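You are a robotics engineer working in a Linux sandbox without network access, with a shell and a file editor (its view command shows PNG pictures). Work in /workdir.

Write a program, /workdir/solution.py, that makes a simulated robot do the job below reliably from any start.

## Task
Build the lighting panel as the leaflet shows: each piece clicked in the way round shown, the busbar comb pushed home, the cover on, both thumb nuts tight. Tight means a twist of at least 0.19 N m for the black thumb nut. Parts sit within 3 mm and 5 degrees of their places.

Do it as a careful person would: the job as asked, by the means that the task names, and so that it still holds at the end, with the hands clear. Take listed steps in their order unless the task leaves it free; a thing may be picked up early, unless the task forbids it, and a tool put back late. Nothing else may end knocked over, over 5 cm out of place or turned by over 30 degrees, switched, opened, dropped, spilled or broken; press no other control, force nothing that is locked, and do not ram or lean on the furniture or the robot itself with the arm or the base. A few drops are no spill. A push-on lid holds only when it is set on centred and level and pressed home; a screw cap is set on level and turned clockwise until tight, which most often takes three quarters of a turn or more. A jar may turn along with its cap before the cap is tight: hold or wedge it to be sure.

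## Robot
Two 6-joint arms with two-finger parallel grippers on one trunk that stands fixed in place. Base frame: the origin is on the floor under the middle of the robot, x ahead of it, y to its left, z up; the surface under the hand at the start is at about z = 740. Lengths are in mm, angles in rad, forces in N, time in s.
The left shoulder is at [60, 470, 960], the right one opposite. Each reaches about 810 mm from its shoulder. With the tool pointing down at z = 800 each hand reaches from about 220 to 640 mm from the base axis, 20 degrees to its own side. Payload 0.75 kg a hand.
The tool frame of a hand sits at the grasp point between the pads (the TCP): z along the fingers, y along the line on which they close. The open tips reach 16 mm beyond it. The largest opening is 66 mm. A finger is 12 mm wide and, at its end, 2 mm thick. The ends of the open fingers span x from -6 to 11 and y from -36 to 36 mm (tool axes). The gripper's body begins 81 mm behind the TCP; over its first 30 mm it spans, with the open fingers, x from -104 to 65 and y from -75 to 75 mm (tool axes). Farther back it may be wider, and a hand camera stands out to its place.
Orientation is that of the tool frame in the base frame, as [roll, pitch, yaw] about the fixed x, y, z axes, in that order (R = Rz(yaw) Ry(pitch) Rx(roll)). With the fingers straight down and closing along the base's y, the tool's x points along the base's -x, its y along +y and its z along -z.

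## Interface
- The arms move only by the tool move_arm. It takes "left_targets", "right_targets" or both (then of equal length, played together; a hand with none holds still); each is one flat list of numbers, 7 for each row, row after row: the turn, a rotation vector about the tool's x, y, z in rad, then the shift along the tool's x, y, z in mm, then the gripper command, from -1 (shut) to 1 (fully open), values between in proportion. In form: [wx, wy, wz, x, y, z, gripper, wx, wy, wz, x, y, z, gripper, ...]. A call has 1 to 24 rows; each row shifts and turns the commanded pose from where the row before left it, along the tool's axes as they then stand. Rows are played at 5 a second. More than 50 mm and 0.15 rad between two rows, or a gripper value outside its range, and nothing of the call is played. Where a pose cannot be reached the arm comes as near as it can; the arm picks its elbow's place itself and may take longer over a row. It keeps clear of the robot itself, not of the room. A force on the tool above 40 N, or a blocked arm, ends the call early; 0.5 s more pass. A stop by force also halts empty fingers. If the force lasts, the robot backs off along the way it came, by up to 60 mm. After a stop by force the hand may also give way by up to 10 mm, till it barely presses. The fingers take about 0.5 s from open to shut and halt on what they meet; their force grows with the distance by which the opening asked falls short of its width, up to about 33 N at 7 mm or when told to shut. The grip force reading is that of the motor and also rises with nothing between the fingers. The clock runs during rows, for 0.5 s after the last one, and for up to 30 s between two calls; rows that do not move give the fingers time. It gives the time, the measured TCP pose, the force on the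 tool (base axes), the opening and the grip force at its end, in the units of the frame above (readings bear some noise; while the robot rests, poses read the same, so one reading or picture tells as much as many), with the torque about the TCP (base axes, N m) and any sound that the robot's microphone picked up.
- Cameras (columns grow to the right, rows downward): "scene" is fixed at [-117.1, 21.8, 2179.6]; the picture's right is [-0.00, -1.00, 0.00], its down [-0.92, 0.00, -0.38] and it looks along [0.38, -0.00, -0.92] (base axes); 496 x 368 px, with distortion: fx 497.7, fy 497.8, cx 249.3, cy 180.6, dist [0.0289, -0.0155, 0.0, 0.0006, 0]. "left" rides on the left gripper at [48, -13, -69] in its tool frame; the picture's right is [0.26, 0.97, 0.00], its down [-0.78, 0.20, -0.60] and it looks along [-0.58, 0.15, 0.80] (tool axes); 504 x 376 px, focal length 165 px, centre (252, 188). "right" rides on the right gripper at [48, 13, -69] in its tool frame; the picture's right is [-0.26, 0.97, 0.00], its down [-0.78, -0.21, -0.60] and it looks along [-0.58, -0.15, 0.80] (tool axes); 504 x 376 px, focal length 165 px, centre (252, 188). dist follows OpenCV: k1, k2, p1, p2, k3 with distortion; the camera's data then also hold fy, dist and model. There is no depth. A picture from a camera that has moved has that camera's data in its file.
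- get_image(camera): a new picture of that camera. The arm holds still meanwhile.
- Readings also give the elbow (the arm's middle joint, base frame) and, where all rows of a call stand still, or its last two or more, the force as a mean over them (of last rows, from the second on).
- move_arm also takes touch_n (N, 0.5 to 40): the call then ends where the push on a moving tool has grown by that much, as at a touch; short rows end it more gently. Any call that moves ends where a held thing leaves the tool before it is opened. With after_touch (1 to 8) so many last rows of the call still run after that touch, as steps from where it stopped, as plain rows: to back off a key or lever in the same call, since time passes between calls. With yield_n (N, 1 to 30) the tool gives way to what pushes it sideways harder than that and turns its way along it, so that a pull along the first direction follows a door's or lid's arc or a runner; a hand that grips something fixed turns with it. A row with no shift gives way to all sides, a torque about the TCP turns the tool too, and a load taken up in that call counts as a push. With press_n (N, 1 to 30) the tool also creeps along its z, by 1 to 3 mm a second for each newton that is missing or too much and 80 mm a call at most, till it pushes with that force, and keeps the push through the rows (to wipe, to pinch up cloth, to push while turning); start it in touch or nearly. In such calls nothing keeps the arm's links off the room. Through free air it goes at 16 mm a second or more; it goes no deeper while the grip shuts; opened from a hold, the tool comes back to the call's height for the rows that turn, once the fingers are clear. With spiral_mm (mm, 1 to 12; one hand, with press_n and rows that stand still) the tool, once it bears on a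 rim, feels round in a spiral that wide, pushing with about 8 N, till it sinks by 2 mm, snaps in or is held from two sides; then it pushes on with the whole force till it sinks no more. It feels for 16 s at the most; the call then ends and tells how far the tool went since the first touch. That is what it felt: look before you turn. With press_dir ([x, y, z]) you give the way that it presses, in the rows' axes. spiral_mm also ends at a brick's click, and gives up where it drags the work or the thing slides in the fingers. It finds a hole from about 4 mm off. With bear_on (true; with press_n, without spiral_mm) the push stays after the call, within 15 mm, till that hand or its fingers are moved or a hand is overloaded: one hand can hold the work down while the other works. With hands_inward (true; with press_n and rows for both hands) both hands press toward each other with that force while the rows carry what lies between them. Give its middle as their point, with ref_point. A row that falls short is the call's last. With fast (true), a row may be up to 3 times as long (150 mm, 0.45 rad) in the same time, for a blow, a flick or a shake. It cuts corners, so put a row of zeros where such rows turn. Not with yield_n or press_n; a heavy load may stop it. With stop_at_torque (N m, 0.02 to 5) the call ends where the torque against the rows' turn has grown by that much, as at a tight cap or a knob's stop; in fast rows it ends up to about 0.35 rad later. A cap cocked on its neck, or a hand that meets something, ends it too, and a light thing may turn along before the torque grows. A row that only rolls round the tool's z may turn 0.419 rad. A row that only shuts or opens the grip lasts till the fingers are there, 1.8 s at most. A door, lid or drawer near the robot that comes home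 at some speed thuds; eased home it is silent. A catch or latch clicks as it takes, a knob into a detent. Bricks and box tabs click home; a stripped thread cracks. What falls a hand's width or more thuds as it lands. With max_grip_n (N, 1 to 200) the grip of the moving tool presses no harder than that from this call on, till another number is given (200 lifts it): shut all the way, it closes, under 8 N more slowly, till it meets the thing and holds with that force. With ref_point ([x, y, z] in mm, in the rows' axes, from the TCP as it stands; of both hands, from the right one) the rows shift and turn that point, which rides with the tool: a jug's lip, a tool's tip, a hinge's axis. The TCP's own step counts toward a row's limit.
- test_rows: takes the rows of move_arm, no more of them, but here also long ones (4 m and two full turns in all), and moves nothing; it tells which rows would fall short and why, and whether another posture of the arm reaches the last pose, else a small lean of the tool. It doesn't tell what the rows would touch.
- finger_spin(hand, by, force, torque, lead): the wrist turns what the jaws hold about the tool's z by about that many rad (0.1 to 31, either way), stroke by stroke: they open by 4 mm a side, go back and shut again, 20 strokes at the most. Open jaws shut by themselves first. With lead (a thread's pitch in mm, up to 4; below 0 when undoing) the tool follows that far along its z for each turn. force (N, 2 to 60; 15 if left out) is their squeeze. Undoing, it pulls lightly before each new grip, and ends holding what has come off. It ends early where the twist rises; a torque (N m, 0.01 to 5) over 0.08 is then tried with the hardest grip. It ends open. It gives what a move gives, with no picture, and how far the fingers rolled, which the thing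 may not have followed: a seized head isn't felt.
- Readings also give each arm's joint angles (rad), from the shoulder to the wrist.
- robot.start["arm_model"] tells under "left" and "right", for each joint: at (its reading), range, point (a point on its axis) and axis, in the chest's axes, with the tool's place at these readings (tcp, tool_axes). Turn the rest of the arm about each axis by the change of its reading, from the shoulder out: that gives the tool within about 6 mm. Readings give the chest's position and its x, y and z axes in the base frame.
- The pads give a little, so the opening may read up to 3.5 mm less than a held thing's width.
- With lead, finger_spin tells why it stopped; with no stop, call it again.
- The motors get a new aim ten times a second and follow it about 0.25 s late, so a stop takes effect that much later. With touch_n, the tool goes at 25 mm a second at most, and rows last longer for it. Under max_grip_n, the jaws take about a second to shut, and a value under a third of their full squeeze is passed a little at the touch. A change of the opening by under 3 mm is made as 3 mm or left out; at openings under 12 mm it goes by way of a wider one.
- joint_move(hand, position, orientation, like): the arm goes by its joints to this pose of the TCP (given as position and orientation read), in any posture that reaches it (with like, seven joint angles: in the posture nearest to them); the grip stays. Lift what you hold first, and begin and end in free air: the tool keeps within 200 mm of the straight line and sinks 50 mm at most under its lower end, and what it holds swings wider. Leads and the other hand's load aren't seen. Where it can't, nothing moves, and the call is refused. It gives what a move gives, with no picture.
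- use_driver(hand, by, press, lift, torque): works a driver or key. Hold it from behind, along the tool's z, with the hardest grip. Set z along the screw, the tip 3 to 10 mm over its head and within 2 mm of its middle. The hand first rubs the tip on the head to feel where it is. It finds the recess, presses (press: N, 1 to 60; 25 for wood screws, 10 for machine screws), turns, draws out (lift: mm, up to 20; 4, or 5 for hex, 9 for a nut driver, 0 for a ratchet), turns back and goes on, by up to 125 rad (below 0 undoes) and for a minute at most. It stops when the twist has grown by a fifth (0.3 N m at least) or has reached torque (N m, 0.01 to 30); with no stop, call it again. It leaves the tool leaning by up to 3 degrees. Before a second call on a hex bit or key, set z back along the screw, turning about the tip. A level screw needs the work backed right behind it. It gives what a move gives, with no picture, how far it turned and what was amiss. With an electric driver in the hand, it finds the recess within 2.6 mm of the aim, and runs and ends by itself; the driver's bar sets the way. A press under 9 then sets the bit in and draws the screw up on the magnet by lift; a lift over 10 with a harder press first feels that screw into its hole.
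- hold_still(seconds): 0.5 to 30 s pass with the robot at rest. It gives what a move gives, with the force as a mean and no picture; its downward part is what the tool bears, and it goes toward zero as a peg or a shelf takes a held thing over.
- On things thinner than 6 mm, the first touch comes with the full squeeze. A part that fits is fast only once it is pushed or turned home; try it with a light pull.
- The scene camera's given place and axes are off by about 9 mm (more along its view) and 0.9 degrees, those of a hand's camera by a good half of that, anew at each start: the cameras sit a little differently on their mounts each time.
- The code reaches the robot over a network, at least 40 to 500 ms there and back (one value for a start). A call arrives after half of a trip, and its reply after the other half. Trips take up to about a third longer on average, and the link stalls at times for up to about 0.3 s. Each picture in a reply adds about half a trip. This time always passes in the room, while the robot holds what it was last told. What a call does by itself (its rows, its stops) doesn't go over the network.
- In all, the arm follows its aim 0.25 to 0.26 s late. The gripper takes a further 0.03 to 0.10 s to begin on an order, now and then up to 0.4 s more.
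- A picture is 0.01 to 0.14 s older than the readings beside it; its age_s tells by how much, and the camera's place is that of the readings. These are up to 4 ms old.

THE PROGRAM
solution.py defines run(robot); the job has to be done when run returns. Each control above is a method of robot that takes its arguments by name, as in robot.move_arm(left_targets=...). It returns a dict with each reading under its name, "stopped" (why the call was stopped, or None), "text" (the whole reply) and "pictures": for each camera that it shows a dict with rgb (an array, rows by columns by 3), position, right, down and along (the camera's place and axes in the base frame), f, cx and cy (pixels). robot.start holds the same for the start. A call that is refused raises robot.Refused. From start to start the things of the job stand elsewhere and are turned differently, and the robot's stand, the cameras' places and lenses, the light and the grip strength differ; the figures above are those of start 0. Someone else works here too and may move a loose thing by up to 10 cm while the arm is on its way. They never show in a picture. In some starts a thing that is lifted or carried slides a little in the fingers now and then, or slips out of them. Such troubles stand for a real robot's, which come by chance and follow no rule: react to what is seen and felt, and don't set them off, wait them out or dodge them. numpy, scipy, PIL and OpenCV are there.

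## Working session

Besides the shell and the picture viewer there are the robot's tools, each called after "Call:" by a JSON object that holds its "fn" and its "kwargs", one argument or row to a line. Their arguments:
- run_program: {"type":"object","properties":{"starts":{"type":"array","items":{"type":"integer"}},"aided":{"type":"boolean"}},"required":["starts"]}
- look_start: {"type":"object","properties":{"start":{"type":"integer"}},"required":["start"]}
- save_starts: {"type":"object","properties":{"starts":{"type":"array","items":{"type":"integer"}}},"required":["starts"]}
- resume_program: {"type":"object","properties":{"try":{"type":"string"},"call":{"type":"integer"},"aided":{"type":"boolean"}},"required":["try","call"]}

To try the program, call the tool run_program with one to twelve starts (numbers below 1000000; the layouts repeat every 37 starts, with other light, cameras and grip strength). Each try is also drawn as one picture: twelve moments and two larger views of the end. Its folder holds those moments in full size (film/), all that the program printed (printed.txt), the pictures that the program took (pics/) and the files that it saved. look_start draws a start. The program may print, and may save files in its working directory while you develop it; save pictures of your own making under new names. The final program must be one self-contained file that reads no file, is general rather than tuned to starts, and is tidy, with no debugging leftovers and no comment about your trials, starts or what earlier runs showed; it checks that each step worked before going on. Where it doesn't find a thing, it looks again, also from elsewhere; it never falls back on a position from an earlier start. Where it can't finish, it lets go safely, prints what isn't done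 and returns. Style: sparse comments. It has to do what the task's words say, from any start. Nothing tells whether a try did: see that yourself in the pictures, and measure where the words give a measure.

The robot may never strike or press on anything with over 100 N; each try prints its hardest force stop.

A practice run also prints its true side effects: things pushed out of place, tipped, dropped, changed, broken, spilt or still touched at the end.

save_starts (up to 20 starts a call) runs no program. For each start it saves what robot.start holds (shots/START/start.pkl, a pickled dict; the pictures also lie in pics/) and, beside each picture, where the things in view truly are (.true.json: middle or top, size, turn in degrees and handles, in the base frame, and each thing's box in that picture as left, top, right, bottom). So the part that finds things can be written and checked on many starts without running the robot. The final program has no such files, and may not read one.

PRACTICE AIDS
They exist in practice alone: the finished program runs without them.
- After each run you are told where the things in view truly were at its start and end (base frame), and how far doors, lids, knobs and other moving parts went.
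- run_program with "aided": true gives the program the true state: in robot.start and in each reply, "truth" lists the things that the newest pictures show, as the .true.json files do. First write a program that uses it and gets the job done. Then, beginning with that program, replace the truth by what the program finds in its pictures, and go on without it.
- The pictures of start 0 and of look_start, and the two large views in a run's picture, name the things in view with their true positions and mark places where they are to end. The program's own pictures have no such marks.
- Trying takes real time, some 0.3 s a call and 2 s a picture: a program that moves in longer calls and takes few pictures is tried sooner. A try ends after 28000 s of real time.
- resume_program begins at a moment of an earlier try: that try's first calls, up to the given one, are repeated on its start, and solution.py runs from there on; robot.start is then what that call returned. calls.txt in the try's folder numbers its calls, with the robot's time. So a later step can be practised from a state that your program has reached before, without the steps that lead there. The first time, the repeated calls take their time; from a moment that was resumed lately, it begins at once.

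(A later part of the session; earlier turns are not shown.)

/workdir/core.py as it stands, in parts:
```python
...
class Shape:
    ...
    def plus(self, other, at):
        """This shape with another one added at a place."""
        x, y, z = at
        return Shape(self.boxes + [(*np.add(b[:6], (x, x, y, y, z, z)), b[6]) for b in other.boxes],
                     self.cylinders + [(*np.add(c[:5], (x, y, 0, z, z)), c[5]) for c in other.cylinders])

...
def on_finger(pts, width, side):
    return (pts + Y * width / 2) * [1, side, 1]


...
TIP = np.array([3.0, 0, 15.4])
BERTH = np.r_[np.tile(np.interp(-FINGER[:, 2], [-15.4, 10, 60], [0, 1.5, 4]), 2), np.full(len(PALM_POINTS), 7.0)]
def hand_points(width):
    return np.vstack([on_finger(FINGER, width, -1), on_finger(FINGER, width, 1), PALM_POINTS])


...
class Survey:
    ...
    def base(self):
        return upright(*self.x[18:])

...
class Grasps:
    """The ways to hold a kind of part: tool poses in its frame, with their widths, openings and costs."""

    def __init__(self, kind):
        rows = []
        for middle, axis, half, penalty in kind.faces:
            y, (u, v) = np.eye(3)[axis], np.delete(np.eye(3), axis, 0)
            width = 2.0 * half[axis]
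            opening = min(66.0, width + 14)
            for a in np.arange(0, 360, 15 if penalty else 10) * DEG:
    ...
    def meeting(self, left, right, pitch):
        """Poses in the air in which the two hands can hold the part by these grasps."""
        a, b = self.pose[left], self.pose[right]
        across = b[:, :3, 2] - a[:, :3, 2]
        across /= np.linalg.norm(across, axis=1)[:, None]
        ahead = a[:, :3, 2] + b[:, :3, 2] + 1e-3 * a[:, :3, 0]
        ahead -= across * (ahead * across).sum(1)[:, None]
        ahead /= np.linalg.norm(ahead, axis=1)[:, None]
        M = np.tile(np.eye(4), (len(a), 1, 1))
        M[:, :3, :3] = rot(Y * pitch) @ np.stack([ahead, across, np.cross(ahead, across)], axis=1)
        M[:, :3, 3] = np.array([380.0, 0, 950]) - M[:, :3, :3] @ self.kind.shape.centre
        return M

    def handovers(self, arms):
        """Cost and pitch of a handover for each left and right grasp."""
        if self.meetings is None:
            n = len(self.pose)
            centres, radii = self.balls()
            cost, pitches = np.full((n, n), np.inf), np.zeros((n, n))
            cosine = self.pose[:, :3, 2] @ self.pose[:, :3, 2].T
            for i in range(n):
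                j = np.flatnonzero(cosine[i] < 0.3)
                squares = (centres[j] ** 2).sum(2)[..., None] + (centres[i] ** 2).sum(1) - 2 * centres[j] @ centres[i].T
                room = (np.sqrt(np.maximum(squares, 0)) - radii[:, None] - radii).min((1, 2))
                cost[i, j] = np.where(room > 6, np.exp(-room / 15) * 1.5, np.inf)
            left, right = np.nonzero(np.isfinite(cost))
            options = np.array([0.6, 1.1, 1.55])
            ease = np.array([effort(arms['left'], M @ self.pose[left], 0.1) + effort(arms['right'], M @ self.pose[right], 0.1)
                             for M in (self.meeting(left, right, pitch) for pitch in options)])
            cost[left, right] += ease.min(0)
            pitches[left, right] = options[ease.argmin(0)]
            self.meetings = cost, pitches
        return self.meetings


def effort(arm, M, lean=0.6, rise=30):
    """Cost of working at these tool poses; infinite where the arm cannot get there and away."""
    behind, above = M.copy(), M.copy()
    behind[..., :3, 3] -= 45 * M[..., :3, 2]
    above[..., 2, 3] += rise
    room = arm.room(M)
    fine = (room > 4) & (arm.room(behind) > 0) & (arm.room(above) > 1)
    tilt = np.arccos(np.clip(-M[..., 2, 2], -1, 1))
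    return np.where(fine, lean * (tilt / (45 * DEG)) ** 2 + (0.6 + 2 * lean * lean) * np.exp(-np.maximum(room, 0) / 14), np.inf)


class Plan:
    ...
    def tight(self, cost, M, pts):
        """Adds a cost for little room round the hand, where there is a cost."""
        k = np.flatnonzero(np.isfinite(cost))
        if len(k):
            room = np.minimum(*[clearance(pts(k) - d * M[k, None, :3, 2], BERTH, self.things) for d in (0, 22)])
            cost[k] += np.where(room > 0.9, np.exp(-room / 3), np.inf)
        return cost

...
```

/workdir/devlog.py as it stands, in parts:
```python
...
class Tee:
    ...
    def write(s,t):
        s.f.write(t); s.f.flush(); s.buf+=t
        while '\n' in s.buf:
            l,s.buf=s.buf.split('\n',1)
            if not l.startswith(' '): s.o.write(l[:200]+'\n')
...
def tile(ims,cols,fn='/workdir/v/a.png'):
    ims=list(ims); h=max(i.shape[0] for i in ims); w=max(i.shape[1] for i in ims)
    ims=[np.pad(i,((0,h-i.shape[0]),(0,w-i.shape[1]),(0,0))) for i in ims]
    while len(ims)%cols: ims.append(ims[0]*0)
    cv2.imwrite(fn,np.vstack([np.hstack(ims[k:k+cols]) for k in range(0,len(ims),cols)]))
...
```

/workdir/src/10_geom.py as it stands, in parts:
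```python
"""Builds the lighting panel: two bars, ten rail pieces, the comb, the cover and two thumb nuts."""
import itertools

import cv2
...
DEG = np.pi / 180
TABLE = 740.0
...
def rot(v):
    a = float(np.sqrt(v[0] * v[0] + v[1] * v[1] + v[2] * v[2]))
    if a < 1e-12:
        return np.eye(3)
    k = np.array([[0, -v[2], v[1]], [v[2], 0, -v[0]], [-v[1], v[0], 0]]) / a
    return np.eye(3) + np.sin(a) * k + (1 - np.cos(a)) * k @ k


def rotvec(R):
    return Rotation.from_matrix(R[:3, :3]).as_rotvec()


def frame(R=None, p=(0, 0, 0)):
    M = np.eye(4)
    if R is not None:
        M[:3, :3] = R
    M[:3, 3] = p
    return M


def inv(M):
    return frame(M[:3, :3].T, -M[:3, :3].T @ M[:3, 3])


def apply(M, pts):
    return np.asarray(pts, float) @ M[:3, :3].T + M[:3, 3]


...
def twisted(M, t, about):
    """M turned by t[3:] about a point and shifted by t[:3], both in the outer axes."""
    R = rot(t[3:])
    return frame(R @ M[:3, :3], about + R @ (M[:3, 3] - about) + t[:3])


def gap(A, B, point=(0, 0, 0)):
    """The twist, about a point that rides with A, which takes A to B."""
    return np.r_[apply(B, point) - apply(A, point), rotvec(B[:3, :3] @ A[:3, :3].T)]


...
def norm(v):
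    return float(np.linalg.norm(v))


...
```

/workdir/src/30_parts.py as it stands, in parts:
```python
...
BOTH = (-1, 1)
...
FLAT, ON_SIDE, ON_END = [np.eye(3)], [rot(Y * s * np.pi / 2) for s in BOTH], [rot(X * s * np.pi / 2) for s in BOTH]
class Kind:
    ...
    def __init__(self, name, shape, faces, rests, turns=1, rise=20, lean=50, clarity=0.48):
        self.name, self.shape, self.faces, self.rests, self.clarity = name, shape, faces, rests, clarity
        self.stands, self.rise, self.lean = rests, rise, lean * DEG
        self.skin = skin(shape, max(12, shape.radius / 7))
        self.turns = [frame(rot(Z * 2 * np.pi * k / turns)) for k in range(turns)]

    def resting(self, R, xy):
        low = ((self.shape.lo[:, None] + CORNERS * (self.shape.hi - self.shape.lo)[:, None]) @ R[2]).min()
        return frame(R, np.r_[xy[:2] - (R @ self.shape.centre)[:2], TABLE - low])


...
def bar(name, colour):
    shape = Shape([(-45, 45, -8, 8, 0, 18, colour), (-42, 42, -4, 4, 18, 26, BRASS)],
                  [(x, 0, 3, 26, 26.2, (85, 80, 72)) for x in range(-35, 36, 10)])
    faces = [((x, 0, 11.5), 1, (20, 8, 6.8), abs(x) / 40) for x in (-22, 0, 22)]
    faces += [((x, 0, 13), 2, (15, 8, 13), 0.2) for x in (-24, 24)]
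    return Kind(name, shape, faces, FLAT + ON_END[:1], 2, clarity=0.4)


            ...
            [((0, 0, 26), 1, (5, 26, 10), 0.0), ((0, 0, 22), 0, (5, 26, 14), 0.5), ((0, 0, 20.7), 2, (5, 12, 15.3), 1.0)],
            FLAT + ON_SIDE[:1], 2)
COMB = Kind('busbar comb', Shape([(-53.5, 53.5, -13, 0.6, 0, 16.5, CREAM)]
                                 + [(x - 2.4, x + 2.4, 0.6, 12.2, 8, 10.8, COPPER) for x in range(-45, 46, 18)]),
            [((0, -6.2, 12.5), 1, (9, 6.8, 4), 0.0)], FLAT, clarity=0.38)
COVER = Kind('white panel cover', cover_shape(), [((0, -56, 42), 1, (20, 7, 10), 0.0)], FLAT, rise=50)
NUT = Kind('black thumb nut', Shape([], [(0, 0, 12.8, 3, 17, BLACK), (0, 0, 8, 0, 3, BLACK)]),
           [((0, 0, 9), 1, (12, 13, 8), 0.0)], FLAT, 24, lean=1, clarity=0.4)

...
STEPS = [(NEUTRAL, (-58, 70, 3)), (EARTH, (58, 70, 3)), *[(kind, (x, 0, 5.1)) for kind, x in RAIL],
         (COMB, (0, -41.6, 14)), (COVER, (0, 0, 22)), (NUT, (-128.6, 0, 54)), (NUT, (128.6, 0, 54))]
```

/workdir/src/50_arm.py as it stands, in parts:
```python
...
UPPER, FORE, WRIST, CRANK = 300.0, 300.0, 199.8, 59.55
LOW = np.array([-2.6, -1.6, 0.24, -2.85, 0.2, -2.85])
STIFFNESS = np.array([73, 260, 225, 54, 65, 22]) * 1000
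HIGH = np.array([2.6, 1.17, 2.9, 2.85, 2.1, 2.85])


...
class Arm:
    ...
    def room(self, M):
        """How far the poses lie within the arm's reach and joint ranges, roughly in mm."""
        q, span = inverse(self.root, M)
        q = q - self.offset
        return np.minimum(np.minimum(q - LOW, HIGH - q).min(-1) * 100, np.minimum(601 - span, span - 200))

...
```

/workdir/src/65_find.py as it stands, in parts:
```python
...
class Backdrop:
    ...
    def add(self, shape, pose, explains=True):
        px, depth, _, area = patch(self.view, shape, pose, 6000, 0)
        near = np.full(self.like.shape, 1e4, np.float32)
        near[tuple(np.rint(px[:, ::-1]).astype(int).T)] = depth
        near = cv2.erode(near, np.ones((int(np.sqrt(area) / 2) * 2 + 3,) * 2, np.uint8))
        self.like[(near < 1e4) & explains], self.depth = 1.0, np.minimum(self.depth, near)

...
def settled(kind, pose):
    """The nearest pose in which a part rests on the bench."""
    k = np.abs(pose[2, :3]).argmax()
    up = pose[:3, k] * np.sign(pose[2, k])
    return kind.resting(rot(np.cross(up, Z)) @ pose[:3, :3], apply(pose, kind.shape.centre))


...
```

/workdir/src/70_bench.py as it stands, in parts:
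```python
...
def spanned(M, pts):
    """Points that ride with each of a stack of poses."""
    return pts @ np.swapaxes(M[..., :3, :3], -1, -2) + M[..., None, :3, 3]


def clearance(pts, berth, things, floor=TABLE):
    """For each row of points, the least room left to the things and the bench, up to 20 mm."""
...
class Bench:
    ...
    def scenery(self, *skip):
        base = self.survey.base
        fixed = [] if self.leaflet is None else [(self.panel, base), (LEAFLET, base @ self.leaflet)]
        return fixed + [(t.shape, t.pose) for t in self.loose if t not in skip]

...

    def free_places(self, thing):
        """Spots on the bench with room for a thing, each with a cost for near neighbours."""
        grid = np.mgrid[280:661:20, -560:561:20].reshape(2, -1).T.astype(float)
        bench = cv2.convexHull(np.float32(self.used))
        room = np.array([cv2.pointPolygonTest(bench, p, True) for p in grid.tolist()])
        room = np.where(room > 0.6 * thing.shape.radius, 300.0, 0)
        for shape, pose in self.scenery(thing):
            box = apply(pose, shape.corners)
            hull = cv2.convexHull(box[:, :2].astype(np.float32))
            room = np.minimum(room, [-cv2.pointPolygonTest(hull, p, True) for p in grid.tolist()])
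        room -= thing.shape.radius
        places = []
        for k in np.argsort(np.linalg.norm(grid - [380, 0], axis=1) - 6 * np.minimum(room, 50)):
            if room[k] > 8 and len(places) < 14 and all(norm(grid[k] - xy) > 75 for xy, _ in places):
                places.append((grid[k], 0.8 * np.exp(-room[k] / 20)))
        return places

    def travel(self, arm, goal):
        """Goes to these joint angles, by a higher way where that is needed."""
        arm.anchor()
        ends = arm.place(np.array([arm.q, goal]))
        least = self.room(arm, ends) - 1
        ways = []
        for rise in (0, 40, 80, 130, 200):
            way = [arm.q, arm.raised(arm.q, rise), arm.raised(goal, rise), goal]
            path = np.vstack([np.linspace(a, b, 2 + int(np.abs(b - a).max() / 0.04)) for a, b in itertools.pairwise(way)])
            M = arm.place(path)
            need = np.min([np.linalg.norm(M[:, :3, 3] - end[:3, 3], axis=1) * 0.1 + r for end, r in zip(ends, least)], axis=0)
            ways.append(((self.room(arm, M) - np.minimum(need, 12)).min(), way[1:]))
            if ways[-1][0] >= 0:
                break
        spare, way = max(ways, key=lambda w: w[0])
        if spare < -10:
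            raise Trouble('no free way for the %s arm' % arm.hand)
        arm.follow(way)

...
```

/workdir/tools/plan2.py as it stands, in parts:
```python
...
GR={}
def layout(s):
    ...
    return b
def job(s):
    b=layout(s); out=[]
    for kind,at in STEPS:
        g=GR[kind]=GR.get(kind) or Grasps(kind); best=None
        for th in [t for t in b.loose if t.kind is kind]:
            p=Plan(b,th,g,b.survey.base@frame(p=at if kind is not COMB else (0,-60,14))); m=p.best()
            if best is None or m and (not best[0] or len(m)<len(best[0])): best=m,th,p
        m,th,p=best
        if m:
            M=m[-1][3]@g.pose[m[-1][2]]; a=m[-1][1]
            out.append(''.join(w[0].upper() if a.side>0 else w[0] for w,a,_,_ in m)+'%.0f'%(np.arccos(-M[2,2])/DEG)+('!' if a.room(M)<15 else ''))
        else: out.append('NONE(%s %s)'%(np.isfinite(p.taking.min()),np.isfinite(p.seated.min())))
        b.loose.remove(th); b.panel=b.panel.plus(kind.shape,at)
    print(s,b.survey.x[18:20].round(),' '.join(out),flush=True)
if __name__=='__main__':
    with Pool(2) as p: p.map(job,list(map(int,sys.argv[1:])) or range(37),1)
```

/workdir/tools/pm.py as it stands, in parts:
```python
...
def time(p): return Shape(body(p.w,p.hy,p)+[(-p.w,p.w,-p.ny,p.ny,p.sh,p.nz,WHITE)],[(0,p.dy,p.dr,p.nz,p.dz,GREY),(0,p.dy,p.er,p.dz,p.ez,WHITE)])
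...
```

```bash
cd /workdir && python - <<'EOF'
p='src/50_arm.py'; s=open(p).read()
s=s.replace('''LOW = np.array([-2.6, -1.6, 0.24, -2.85, 0.2, -2.85])
STIFFNESS = np.array([73, 260, 225, 54, 65, 22]) * 1000
HIGH = np.array([2.6, 1.17, 2.9, 2.85, 2.1, 2.85])
''','''LOW = np.array([-2.6, -1.6, 0.24, -2.9, 0.13, -2.9])
HIGH = np.array([2.6, 1.215, 2.9, 2.9, 2.13, 2.9])
STIFFNESS = np.array([73, 260, 225, 54, 65, 22]) * 1000
''')
s=s.replace("np.minimum(np.minimum(q - LOW, HIGH - q).min(-1) * 100, np.minimum(601 - span, span - 200))","np.minimum((np.minimum(q - LOW, HIGH - q) * [100, 300, 300, 100, 100, 100]).min(-1), np.minimum(601 - span, span - 200))")
open(p,'w').write(s)
p='src/30_parts.py'; s=open(p).read()
s=s.replace('''        self.stands, self.rise, self.lean = rests, rise, lean * DEG
''','''        self.rise, self.lean = rise, lean * DEG
''')
s=s.replace("FLAT + ON_END[:1], 2","FLAT + ON_END, 2").replace("FLAT + ON_SIDE[:1], 2)","FLAT + ON_SIDE, 2)")
s=s.replace('''    def resting(self, R, xy):''','''    def resting(self, R, xy, level=TABLE):''').replace("TABLE - low])","level - low])")
s=s.replace("[((0, 0, 9), 1, (12, 13, 8), 0.0)], FLAT, 24, lean=1,","[((0, 0, 9), 1, (12, 13, 8), 0.0)], FLAT, 24, lean=11,")
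s=s.replace("[((0, -6.2, 12.5), 1, (9, 6.8, 4), 0.0)], FLAT,","[((x, -6.2, 12.5), 1, (9, 6.8, 4), abs(x) / 30) for x in (-36, 0, 36)], FLAT,")
open(p,'w').write(s)
p='src/10_geom.py'; s=open(p).read()
s=s.replace("import itertools\n","import copy\nimport itertools\n")
open(p,'w').write(s)
p='src/65_find.py'; s=open(p).read()
s=s.replace('''    return kind.resting(rot(np.cross(up, Z)) @ pose[:3, :3], apply(pose, kind.shape.centre))''','''    flat = kind.resting(rot(np.cross(up, Z)) @ pose[:3, :3], apply(pose, kind.shape.centre))
    return flat if pose[2, 3] - flat[2, 3] < 6 else pose''').replace('''"""The nearest pose in which a part rests on the bench."""''','''"""The nearest pose in which a part rests on the bench, unless it lies on something else."""''')
open(p,'w').write(s)
p='src/70_bench.py'; s=open(p).read()
a=s.index("    def free_places"); b=s.index("    def travel")
s=s[:a]+'''    def free_places(self, thing):
        """Spots with room for a thing, each with a cost for near neighbours."""
        grid = np.mgrid[250:661:15, -560:561:15].reshape(2, -1).T.astype(float)
        bench = cv2.convexHull(np.float32(self.used))
        room = np.array([cv2.pointPolygonTest(bench, p, True) for p in grid.tolist()])
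        room = np.where(room > 0.6 * thing.shape.radius, 300.0, 0)
        for shape, pose in self.scenery(thing):
            hull = cv2.convexHull(apply(pose, shape.corners)[:, :2].astype(np.float32))
            room = np.minimum(room, [-cv2.pointPolygonTest(hull, p, True) for p in grid.tolist()])
        room -= thing.shape.radius
        places = []
        for k in np.argsort(np.linalg.norm(grid - [330, 0], axis=1) - 5 * np.minimum(room, 40)):
            if room[k] > 6 and len(places) < 18 and all(norm(grid[k] - p[:2]) > 65 for p, _ in places):
                places.append((np.r_[grid[k], TABLE], 0.8 * np.exp(-room[k] / 20)))
        if COVER in self.fitted:
            places += [(apply(self.survey.base, (x, y, 54)), 1.0) for x, y in ((-95, -62), (95, -62), (-60, 60), (0, 60), (60, 60))]
        return places

'''+s[b:]
open(p,'w').write(s)
EOF
cat > src/80_plan.py <<'EOF'
# ---------------------------------------------------------------- planning

BALLS = np.array([(3, 2, 11, 6), (2.5, 4, 1, 8), (2, 8, -11, 12), (0, 13, -27, 17), (0, 18, -48, 23), (0, 18, -68, 23)])
PALM_BALLS = np.array([(0, y, -92, 27) for y in (-55, -20, 20, 55)]
                      + [(42, 0, -85, 33), (-40, 0, -122, 34), (-80, 0, -117, 34), (0, 0, -140, 42), (0, 0, -190, 42)])
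REGRASP, HANDOVER, ASKEW = 3.0, 3.5, 8.0


class Grasps:
    """The ways to hold a kind of part: tool poses in its frame, with their widths, openings and costs."""

    def __init__(self, kind, arms):
        rows = []
        for middle, axis, half, penalty in kind.faces:
            y, (u, v) = np.eye(3)[axis], np.delete(np.eye(3), axis, 0)
            width = 2.0 * half[axis]
            for a in np.arange(0, 360, 15 if penalty else 5 if kind is NUT else 10) * DEG:
                z = np.cos(a) * u + np.sin(a) * v
                inside = np.array(half) - 1.8 - 5 * np.abs(np.cross(y, z))
                deepest = min(13.0, *(inside / np.abs(z + 1e-9))[np.abs(z) > 0.3])
                for flip in BOTH:
                    R = np.c_[np.cross(flip * y, z), flip * y, z]
                    depths = np.arange(deepest, min(deepest, 0) - 0.1, -1.0)
                    G = np.array([frame(R, middle + d * z - R @ TIP) for d in depths])
                    pts = spanned(G, hand_points(width + 4))
                    good = np.flatnonzero(clearance(pts, BERTH * 0.6, [(kind.shape, np.eye(4))], -1e3) > 1.2)
                    rows += [(G[k], width, min(66.0, width + 14), penalty + 0.06 * max(0, 9 - depths[k])) for k in good[:5:4]]
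        self.kind = kind
        self.pose, self.width, self.opening, self.cost = (np.array(column) for column in zip(*rows))
        self.hand = np.array([apply(G, hand_points(w)) for G, w in zip(self.pose, self.opening)])
        self.askew = np.zeros(len(rows))
        self.passing, self.pitches = self.handovers(*arms)

    def including(self, G):
        """A copy with the present grasp as a last one, which costs more the further it is from a proper one."""
        away = np.linalg.norm(self.pose[:, :3, 3] - G[:3, 3], axis=1) + 35 * np.linalg.norm(self.pose[:, :3, :3] - G[:3, :3], axis=(1, 2))
        more, k = copy.copy(self), np.r_[np.arange(len(away)), away.argmin()]
        for name in ('pose', 'width', 'opening', 'cost', 'hand', 'askew'):
            setattr(more, name, getattr(self, name)[k])
        more.passing, more.pitches = self.passing[k][:, k], self.pitches[k][:, k]
        more.askew[-1] = ASKEW * (away.min() > 12 or G[:3, 1] @ more.pose[-1, :3, 1] < np.cos(7 * DEG))
        more.pose[-1], more.hand[-1], more.cost[-1] = G, apply(G, hand_points(more.opening[-1])), np.inf
        return more

    def meeting(self, left, right, pitch):
        """Poses in the air in which the two hands can hold the part by these grasps."""
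        a, b = self.pose[left], self.pose[right]
        across = b[:, :3, 2] - a[:, :3, 2]
        across /= np.linalg.norm(across, axis=1)[:, None]
        ahead = a[:, :3, 2] + b[:, :3, 2] + 1e-3 * a[:, :3, 0]
        ahead -= across * (ahead * across).sum(1)[:, None]
        ahead /= np.linalg.norm(ahead, axis=1)[:, None]
        M = np.tile(np.eye(4), (len(a), 1, 1))
        M[:, :3, :3] = rot(Y * pitch) @ np.stack([ahead, across, np.cross(ahead, across)], axis=1)
        M[:, :3, 3] = np.array([380.0, 0, 950]) - M[:, :3, :3] @ self.kind.shape.centre
        return M

    def handovers(self, left_arm, right_arm):
        """Cost and pitch of a handover for each left and right grasp."""
        n = len(self.pose)
        fingers = [np.array([np.c_[on_finger(BALLS[:, :3], w, s), BALLS[:, 3]] for w in self.opening]) for s in BOTH]
        balls = np.concatenate([*fingers, np.tile(PALM_BALLS, (n, 1, 1))], axis=1)
        centres, radii = spanned(self.pose, balls[..., :3]).astype(np.float32), balls[0, :, 3]
        cost, pitches = np.full((n, n), np.inf), np.zeros((n, n))
        for i in range(n * (self.kind not in (COMB, COVER, NUT))):
            j = np.flatnonzero(self.pose[:, :3, 2] @ self.pose[i, :3, 2] < 0.3)
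            squares = (centres[j] ** 2).sum(2)[..., None] + (centres[i] ** 2).sum(1) - 2 * centres[j] @ centres[i].T
            room = (np.sqrt(np.maximum(squares, 0)) - radii[:, None] - radii).min((1, 2))
            cost[i, j] = np.where(room > 6, np.exp(-room / 15) * 1.5, np.inf)
        left, right = np.nonzero(np.isfinite(cost))
        options = np.array([0.6, 1.1, 1.55])
        ease = np.array([effort(left_arm, M @ self.pose[left], 0.1, spare=12) + effort(right_arm, M @ self.pose[right], 0.1, spare=12)
                         for M in (self.meeting(left, right, pitch) for pitch in options)])
        cost[left, right] += ease.min(0)
        pitches[left, right] = options[ease.argmin(0)]
        return cost, pitches


def effort(arm, M, lean=0.6, rise=25, spare=2.0):
    """Cost of working at these tool poses; infinite where the arm cannot get there and away."""
    behind, above = M.copy(), M.copy()
    behind[..., :3, 3] -= 45 * M[..., :3, 2]
    above[..., 2, 3] += rise
    room = arm.room(M)
    fine = (room > spare) & (arm.room(behind) > spare - 4) & (arm.room(above) > spare - 3)
    tilt = np.arccos(np.clip(-M[..., 2, 2], -1, 1))
    return np.where(fine, lean * (tilt / (45 * DEG)) ** 2 + (0.6 + 2 * lean * lean) * np.exp(-np.maximum(room, 0) / 14), np.inf)


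def can_press(arm, M):
    """Whether the shoulder has the travel left that a firm push needs."""
    return (arm.solve(M) - arm.offset)[..., 1] < HIGH[1] - 0.06


class Plan:
    """The cheapest chain of picks, set-downs and handovers that brings a part to its seat; move is the first of them."""

    def __init__(self, bench, thing, grasps, seat, failures=()):
        self.bench, self.thing, self.arms, self.things = bench, thing, list(bench.arms.values()), bench.scenery(thing)
        self.holder = next((a for a, arm in enumerate(self.arms) if arm.load is thing), None)
        g = self.grasps = grasps if self.holder is None else grasps.including(inv(self.arms[self.holder].hold))
        self.slack = np.isinf(g.cost) * 2.5
        self.seats = [seat @ turn for turn in thing.kind.turns]
        seated = np.array([[self.seating(arm, seat) for seat in self.seats] for arm in self.arms])
        self.seat_of, self.seated = seated.argmin(1), seated.min(1) + g.askew
        self.shunned = {what: np.zeros_like(self.seated) for what in ('take', 'set', 'pass', 'fit')}
        for what, arm, G in failures:
            self.shunned[what][self.arms.index(arm)] += 3.0 * (np.linalg.norm(g.pose[:, :3, :3] - G[:3, :3], axis=(1, 2)) < 0.3)
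        self.seated += self.shunned['fit']
        self.spots, self.staged, self.checked = [], np.zeros((0, *self.seated.shape)), set()
        self.first, self.starts = np.full(self.seated.shape, np.inf), np.zeros((*self.seated.shape, 4, 4))
        if self.holder is not None:
            self.first[self.holder, -1] = 0
        else:
            for turn in thing.kind.turns[:12 if thing.kind is NUT else 1]:
                self.offer(np.tile(thing.pose @ turn, (len(g.pose), 1, 1)), g.cost, g.hand)
            if self.first.min() > 2.5 and thing.kind is not NUT:
                self.offer_askew()
        if (self.first + self.seated).min() >= REGRASP + 1 + self.first.min() + self.seated.min() < np.inf:
            self.stage()
        while self.solve():
            pass

    def tight(self, cost, M, pts, more=()):
        """Adds a cost for little room round the hand, where there is a cost."""
        k = np.flatnonzero(np.isfinite(cost))
        if len(k):
            pts = pts(k)
            room = np.minimum(*[clearance(pts - d * M[k, None, :3, 2], BERTH, [*self.things, *more]) for d in (0, 22)])
            cost[k] += np.where(room + self.slack[k] > 0.9, np.exp(-np.maximum(room, 0) / 3), np.inf)
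        return cost

    def seating(self, arm, seat):
        g, kind = self.grasps, self.thing.kind
        M = seat @ g.pose
        cost = effort(arm, M, 1.2, kind.rise, 4 - 1.5 * self.slack)
        lean = np.arccos(np.clip(-g.pose[:, 2, 2], -1, 1))
        cost[(lean > kind.lean + 2 * DEG * self.slack) | (np.abs(g.pose[:, 1, 1]) < 0.9) | ~can_press(arm, M)] = np.inf
        cost += (kind is NUT) * (lean / (5 * DEG)) ** 2
        return self.tight(cost, M, lambda k: spanned(M[k], np.array([hand_points(w + 5) for w in g.width[k]])))

    def offer(self, poses, cost, hands, more=()):
        """Notes where it is cheaper to take the part as if it lay at these poses, one for each grasp."""
        M = poses @ self.grasps.pose
        for a, arm in enumerate(self.arms):
            total = self.tight(effort(arm, M) + cost + self.shunned['take'][a], M, lambda k: spanned(poses[k], hands[k]), more)
            better = total < self.first[a]
            self.first[a, better], self.starts[a, better] = total[better], poses[better]

    def offer_askew(self):
        """Grasps that are turned or tipped against the part, for one that lies too far off for a square one."""
        g, pose = self.grasps, self.thing.pose
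        M = pose @ g.pose
        level = (np.abs(M[:, 2, 1]) < 0.1) & (M[:, 2, 2] < -0.55)
        top = apply(pose, self.thing.shape.corners)[:, 2].max()
        hands = np.array([apply(G, hand_points(min(66, w + 10))) for G, w in zip(g.pose, g.opening)])
        for turn, tip in itertools.product((0, -12, 12, -24, 24), (0, -8, 8, -15, 15)):
            poses, cost = np.tile(pose, (len(M), 1, 1)), np.full(len(M), np.inf)
            for k in np.flatnonzero(level):
                R = rot(Z * turn * DEG) @ rot(np.cross(Z, M[k, :3, 1]) * tip * DEG)
                poses[k] = twisted(pose, np.r_[0, 0, 0, rotvec(R)], apply(M[k], TIP))
                poses[k, 2, 3] += max(0, TABLE + 2.5 - apply(poses[k], hands[k])[:, 2].min())
                bite = top - apply(poses[k] @ g.pose[k], TIP)[2] - g.width[k] / 2 * np.sin(abs(tip) * DEG)
                cost[k] = g.cost[k] + 2 + (turn / 20) ** 2 + (tip / 10) ** 2 + 3 * np.exp(-bite / 5) if bite > 3.5 else np.inf
            self.offer(poses, cost, hands, [(self.thing.shape, pose)])

    def stage(self):
        """Poses at free places, with the cost of each grasp there; neighbours are checked when one is chosen."""
        g, kind = self.grasps, self.thing.kind
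        spots, costs = [], []
        places = self.bench.free_places(self.thing)
        for R in kind.rests:
            low = (apply(kind.resting(R, np.zeros(2)), g.hand)[..., 2] - TABLE - BERTH).min(1) + self.slack
            k = np.flatnonzero(low > 1.2)
            M = np.array([kind.resting(rot(Z * a * DEG) @ R, p, p[2]) for p, _ in places for a in range(0, 360, 30)]).reshape(-1, 4, 4)
            cost = np.full((len(M), 2, len(g.pose)), np.inf)
            for a, arm in enumerate(self.arms):
                cost[:, a, k] = (effort(arm, M[:, None] @ g.pose[k], spare=8 - 2 * self.slack[k]) + np.exp(-low[k] / 3)
                                 + np.repeat([c for _, c in places], 12)[:, None])
            spots.append(M)
            costs.append(cost)
        self.spots, self.staged = np.concatenate(spots), np.concatenate(costs)

    def solve(self):
        """Finds the cheapest chain; true if it uses a place that had yet to be checked, so that it must be found anew."""
        g = self.grasps
        passing = np.array([g.passing, g.passing.T]) + g.askew[:, None] + self.shunned['pass'][::-1, None]
        levels = [(self.seated, None, None, None)]
        for _ in range(4):
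            value = levels[-1][0]
            down = self.staged + (self.staged + value + g.cost).min((1, 2))[:, None, None]
            over = passing + (value + g.cost)[::-1, None]
            options = np.array([value, down.min(0, initial=np.inf) + REGRASP + self.shunned['set'], over.min(2) + HANDOVER])
            levels.append((options.min(0), options.argmin(0), down, over))
        total = self.first + levels[-1][0]
        self.cost, self.moves, used = total.min(), [], set()
        if self.cost == np.inf:
            return False
        a, k = np.unravel_index(total.argmin(), total.shape)
        if self.holder is None:
            self.moves.append(('take', self.arms[a], k, self.starts[a, k]))
        for (value, *_), (_, choice, down, over) in reversed(list(itertools.pairwise(levels))):
            if choice[a, k] == 1:
                s = down[:, a, k].argmin()
                self.moves.append(('set', self.arms[a], k, self.spots[s]))
                used.add((s, a))
                a, k = np.unravel_index((self.staged[s] + value + g.cost).argmin(), value.shape)
                self.moves.append(('take', self.arms[a], k, self.spots[s]))
                used.add((s, a))
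            elif choice[a, k] == 2:
                other = over[a, k].argmin()
                left, right = (other, k) if a else (k, other)
                a, k = 1 - a, other
                self.moves.append(('pass', self.arms[a], k, g.meeting([left], [right], g.pitches[left, right])[0]))
        self.moves.append(('fit', self.arms[a], k, self.seats[self.seat_of[a, k]]))
        used -= self.checked
        for s, a in used:
            self.tight(self.staged[s, a], self.spots[s] @ g.pose, lambda k: apply(self.spots[s], g.hand[k]))
        self.checked |= used
        return bool(used)


EOF
./build.sh
python - <<'EOF'
p='/workdir/tools/plan2.py'; s=open(p).read()
a=s.index("def job"); 
s=s[:a]+'''def job(s):
    b=layout(s); out=[]; t0=time.time()
    for kind,at in STEPS:
        g=GR[kind]=GR.get(kind) or Grasps(kind,b.arms.values())
        p=min([Plan(b,th,g,b.survey.base@frame(p=at if kind is not COMB else (0,-60,14))) for th in b.loose if th.kind is kind],key=lambda p:p.cost); m=p.moves; th=p.thing
        if m:
            M=m[-1][3]@g.pose[m[-1][2]]; a=m[-1][1]; t=gap(th.pose,m[0][3])
            out.append(('~%.0f/%.0f'%(abs(t[5])/DEG,norm(t[3:5])/DEG) if kind is not NUT and norm(t)>.01 else '')+''.join(w[0].upper() if a.side>0 else w[0] for w,a,_,_ in m)+'%.0f'%(np.arccos(min(1,-M[2,2]))/DEG)+('!' if a.room(M)<12 else ''))
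        else: out.append('NONE%d(%d%d)'%(len(out),np.isfinite(p.first.min()),np.isfinite(p.seated.min())))
        b.loose.remove(th); b.panel=b.panel.plus(kind.shape,at); b.fitted.append(kind)
    print(s,b.survey.x[18:20].round().astype(int),' '.join(o for o in out if ALL or 'NONE' in o or '~' in o or len(o)>9),'%.0fs'%(time.time()-t0),flush=True)
ALL=len(sys.argv)>1
if __name__=='__main__':
    with Pool(2) as p: p.map(job,list(map(int,sys.argv[1:])) or range(37),1)
'''
open(p,'w').write(s)
EOF
cd tools; time python plan2.py 2>&1 | sort -n
```

```text
0 [466  66] NONE11(01) 14s
1 [426 118]  15s
2 [403 125] ~24/0TpPF0 11s
3 [422 131] ~24/8TpPF10 ~12/0tstf40 9s
4 [426  94]  10s
5 [486  77] NONE1(10) 9s
6 [448 141]  8s
7 [421  38] ~24/0TpPF10 8s
8 [489  81] NONE1(10) 7s
9 [405   9]  12s
10 [461  94] ~12/15tPSTF0 8s
11 [419 223] NONE1(01) 11s
12 [428 180] ~24/8TpPF10 8s
13 [483  83] NONE1(10) 7s
14 [372 -23]  8s
15 [414 119]  8s
16 [427 -81] NONE11(01) 8s
17 [423 144]  11s
18 [455  63] NONE11(01) 8s
19 [412  89]  11s
20 [433  21]  8s
21 [427 110] NONE15(01) 8s
22 [ 432 -167] ~12/0Tpf10 NONE12(11) 8s
23 [422 206] ~0/8tstPSTF10 9s
24 [407 140]  11s
25 [421 112] ~12/8tPSTF0 8s
26 [432  66] ~24/0Tpf30 8s
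27 [410 126]  14s
28 [411 144] NONE15(01) 8s
29 [484 164] ~12/0TpPF10 ~24/8TF30 NONE15(01) 7s
30 [401  92]  12s
31 [413 174]  11s
32 [385  90]  14s
33 [416 110]  9s
34 [396  97] NONE12(01) NONE15(01) 10s
35 [436  98] ~0/8TStf40 NONE15(01) 7s
36 [382 -25] ~24/8Tpf10 ~0/8tstf0 16s
real	3m34.027s
user	6m43.632s
sys	0m3.550s
```

```bash
cd /workdir; ls; wc -l src/*.py
```

```text
__pycache__
base0.pkl
build.sh
core.py
dev0.py
devlog.py
fing.pkl
gt.pkl
params.pkl
params0.pkl
pics
runs
shots
solution.py
src
start0
tools
v
   80 src/10_geom.py
  119 src/20_shape.py
  108 src/30_parts.py
  212 src/40_view.py
   96 src/45_hand.py
  256 src/50_arm.py
  103 src/60_sight.py
  183 src/65_find.py
  243 src/70_bench.py
  222 src/80_plan.py
  125 src/90_job.py
  152 src/92_fit.py
 1899 total
```

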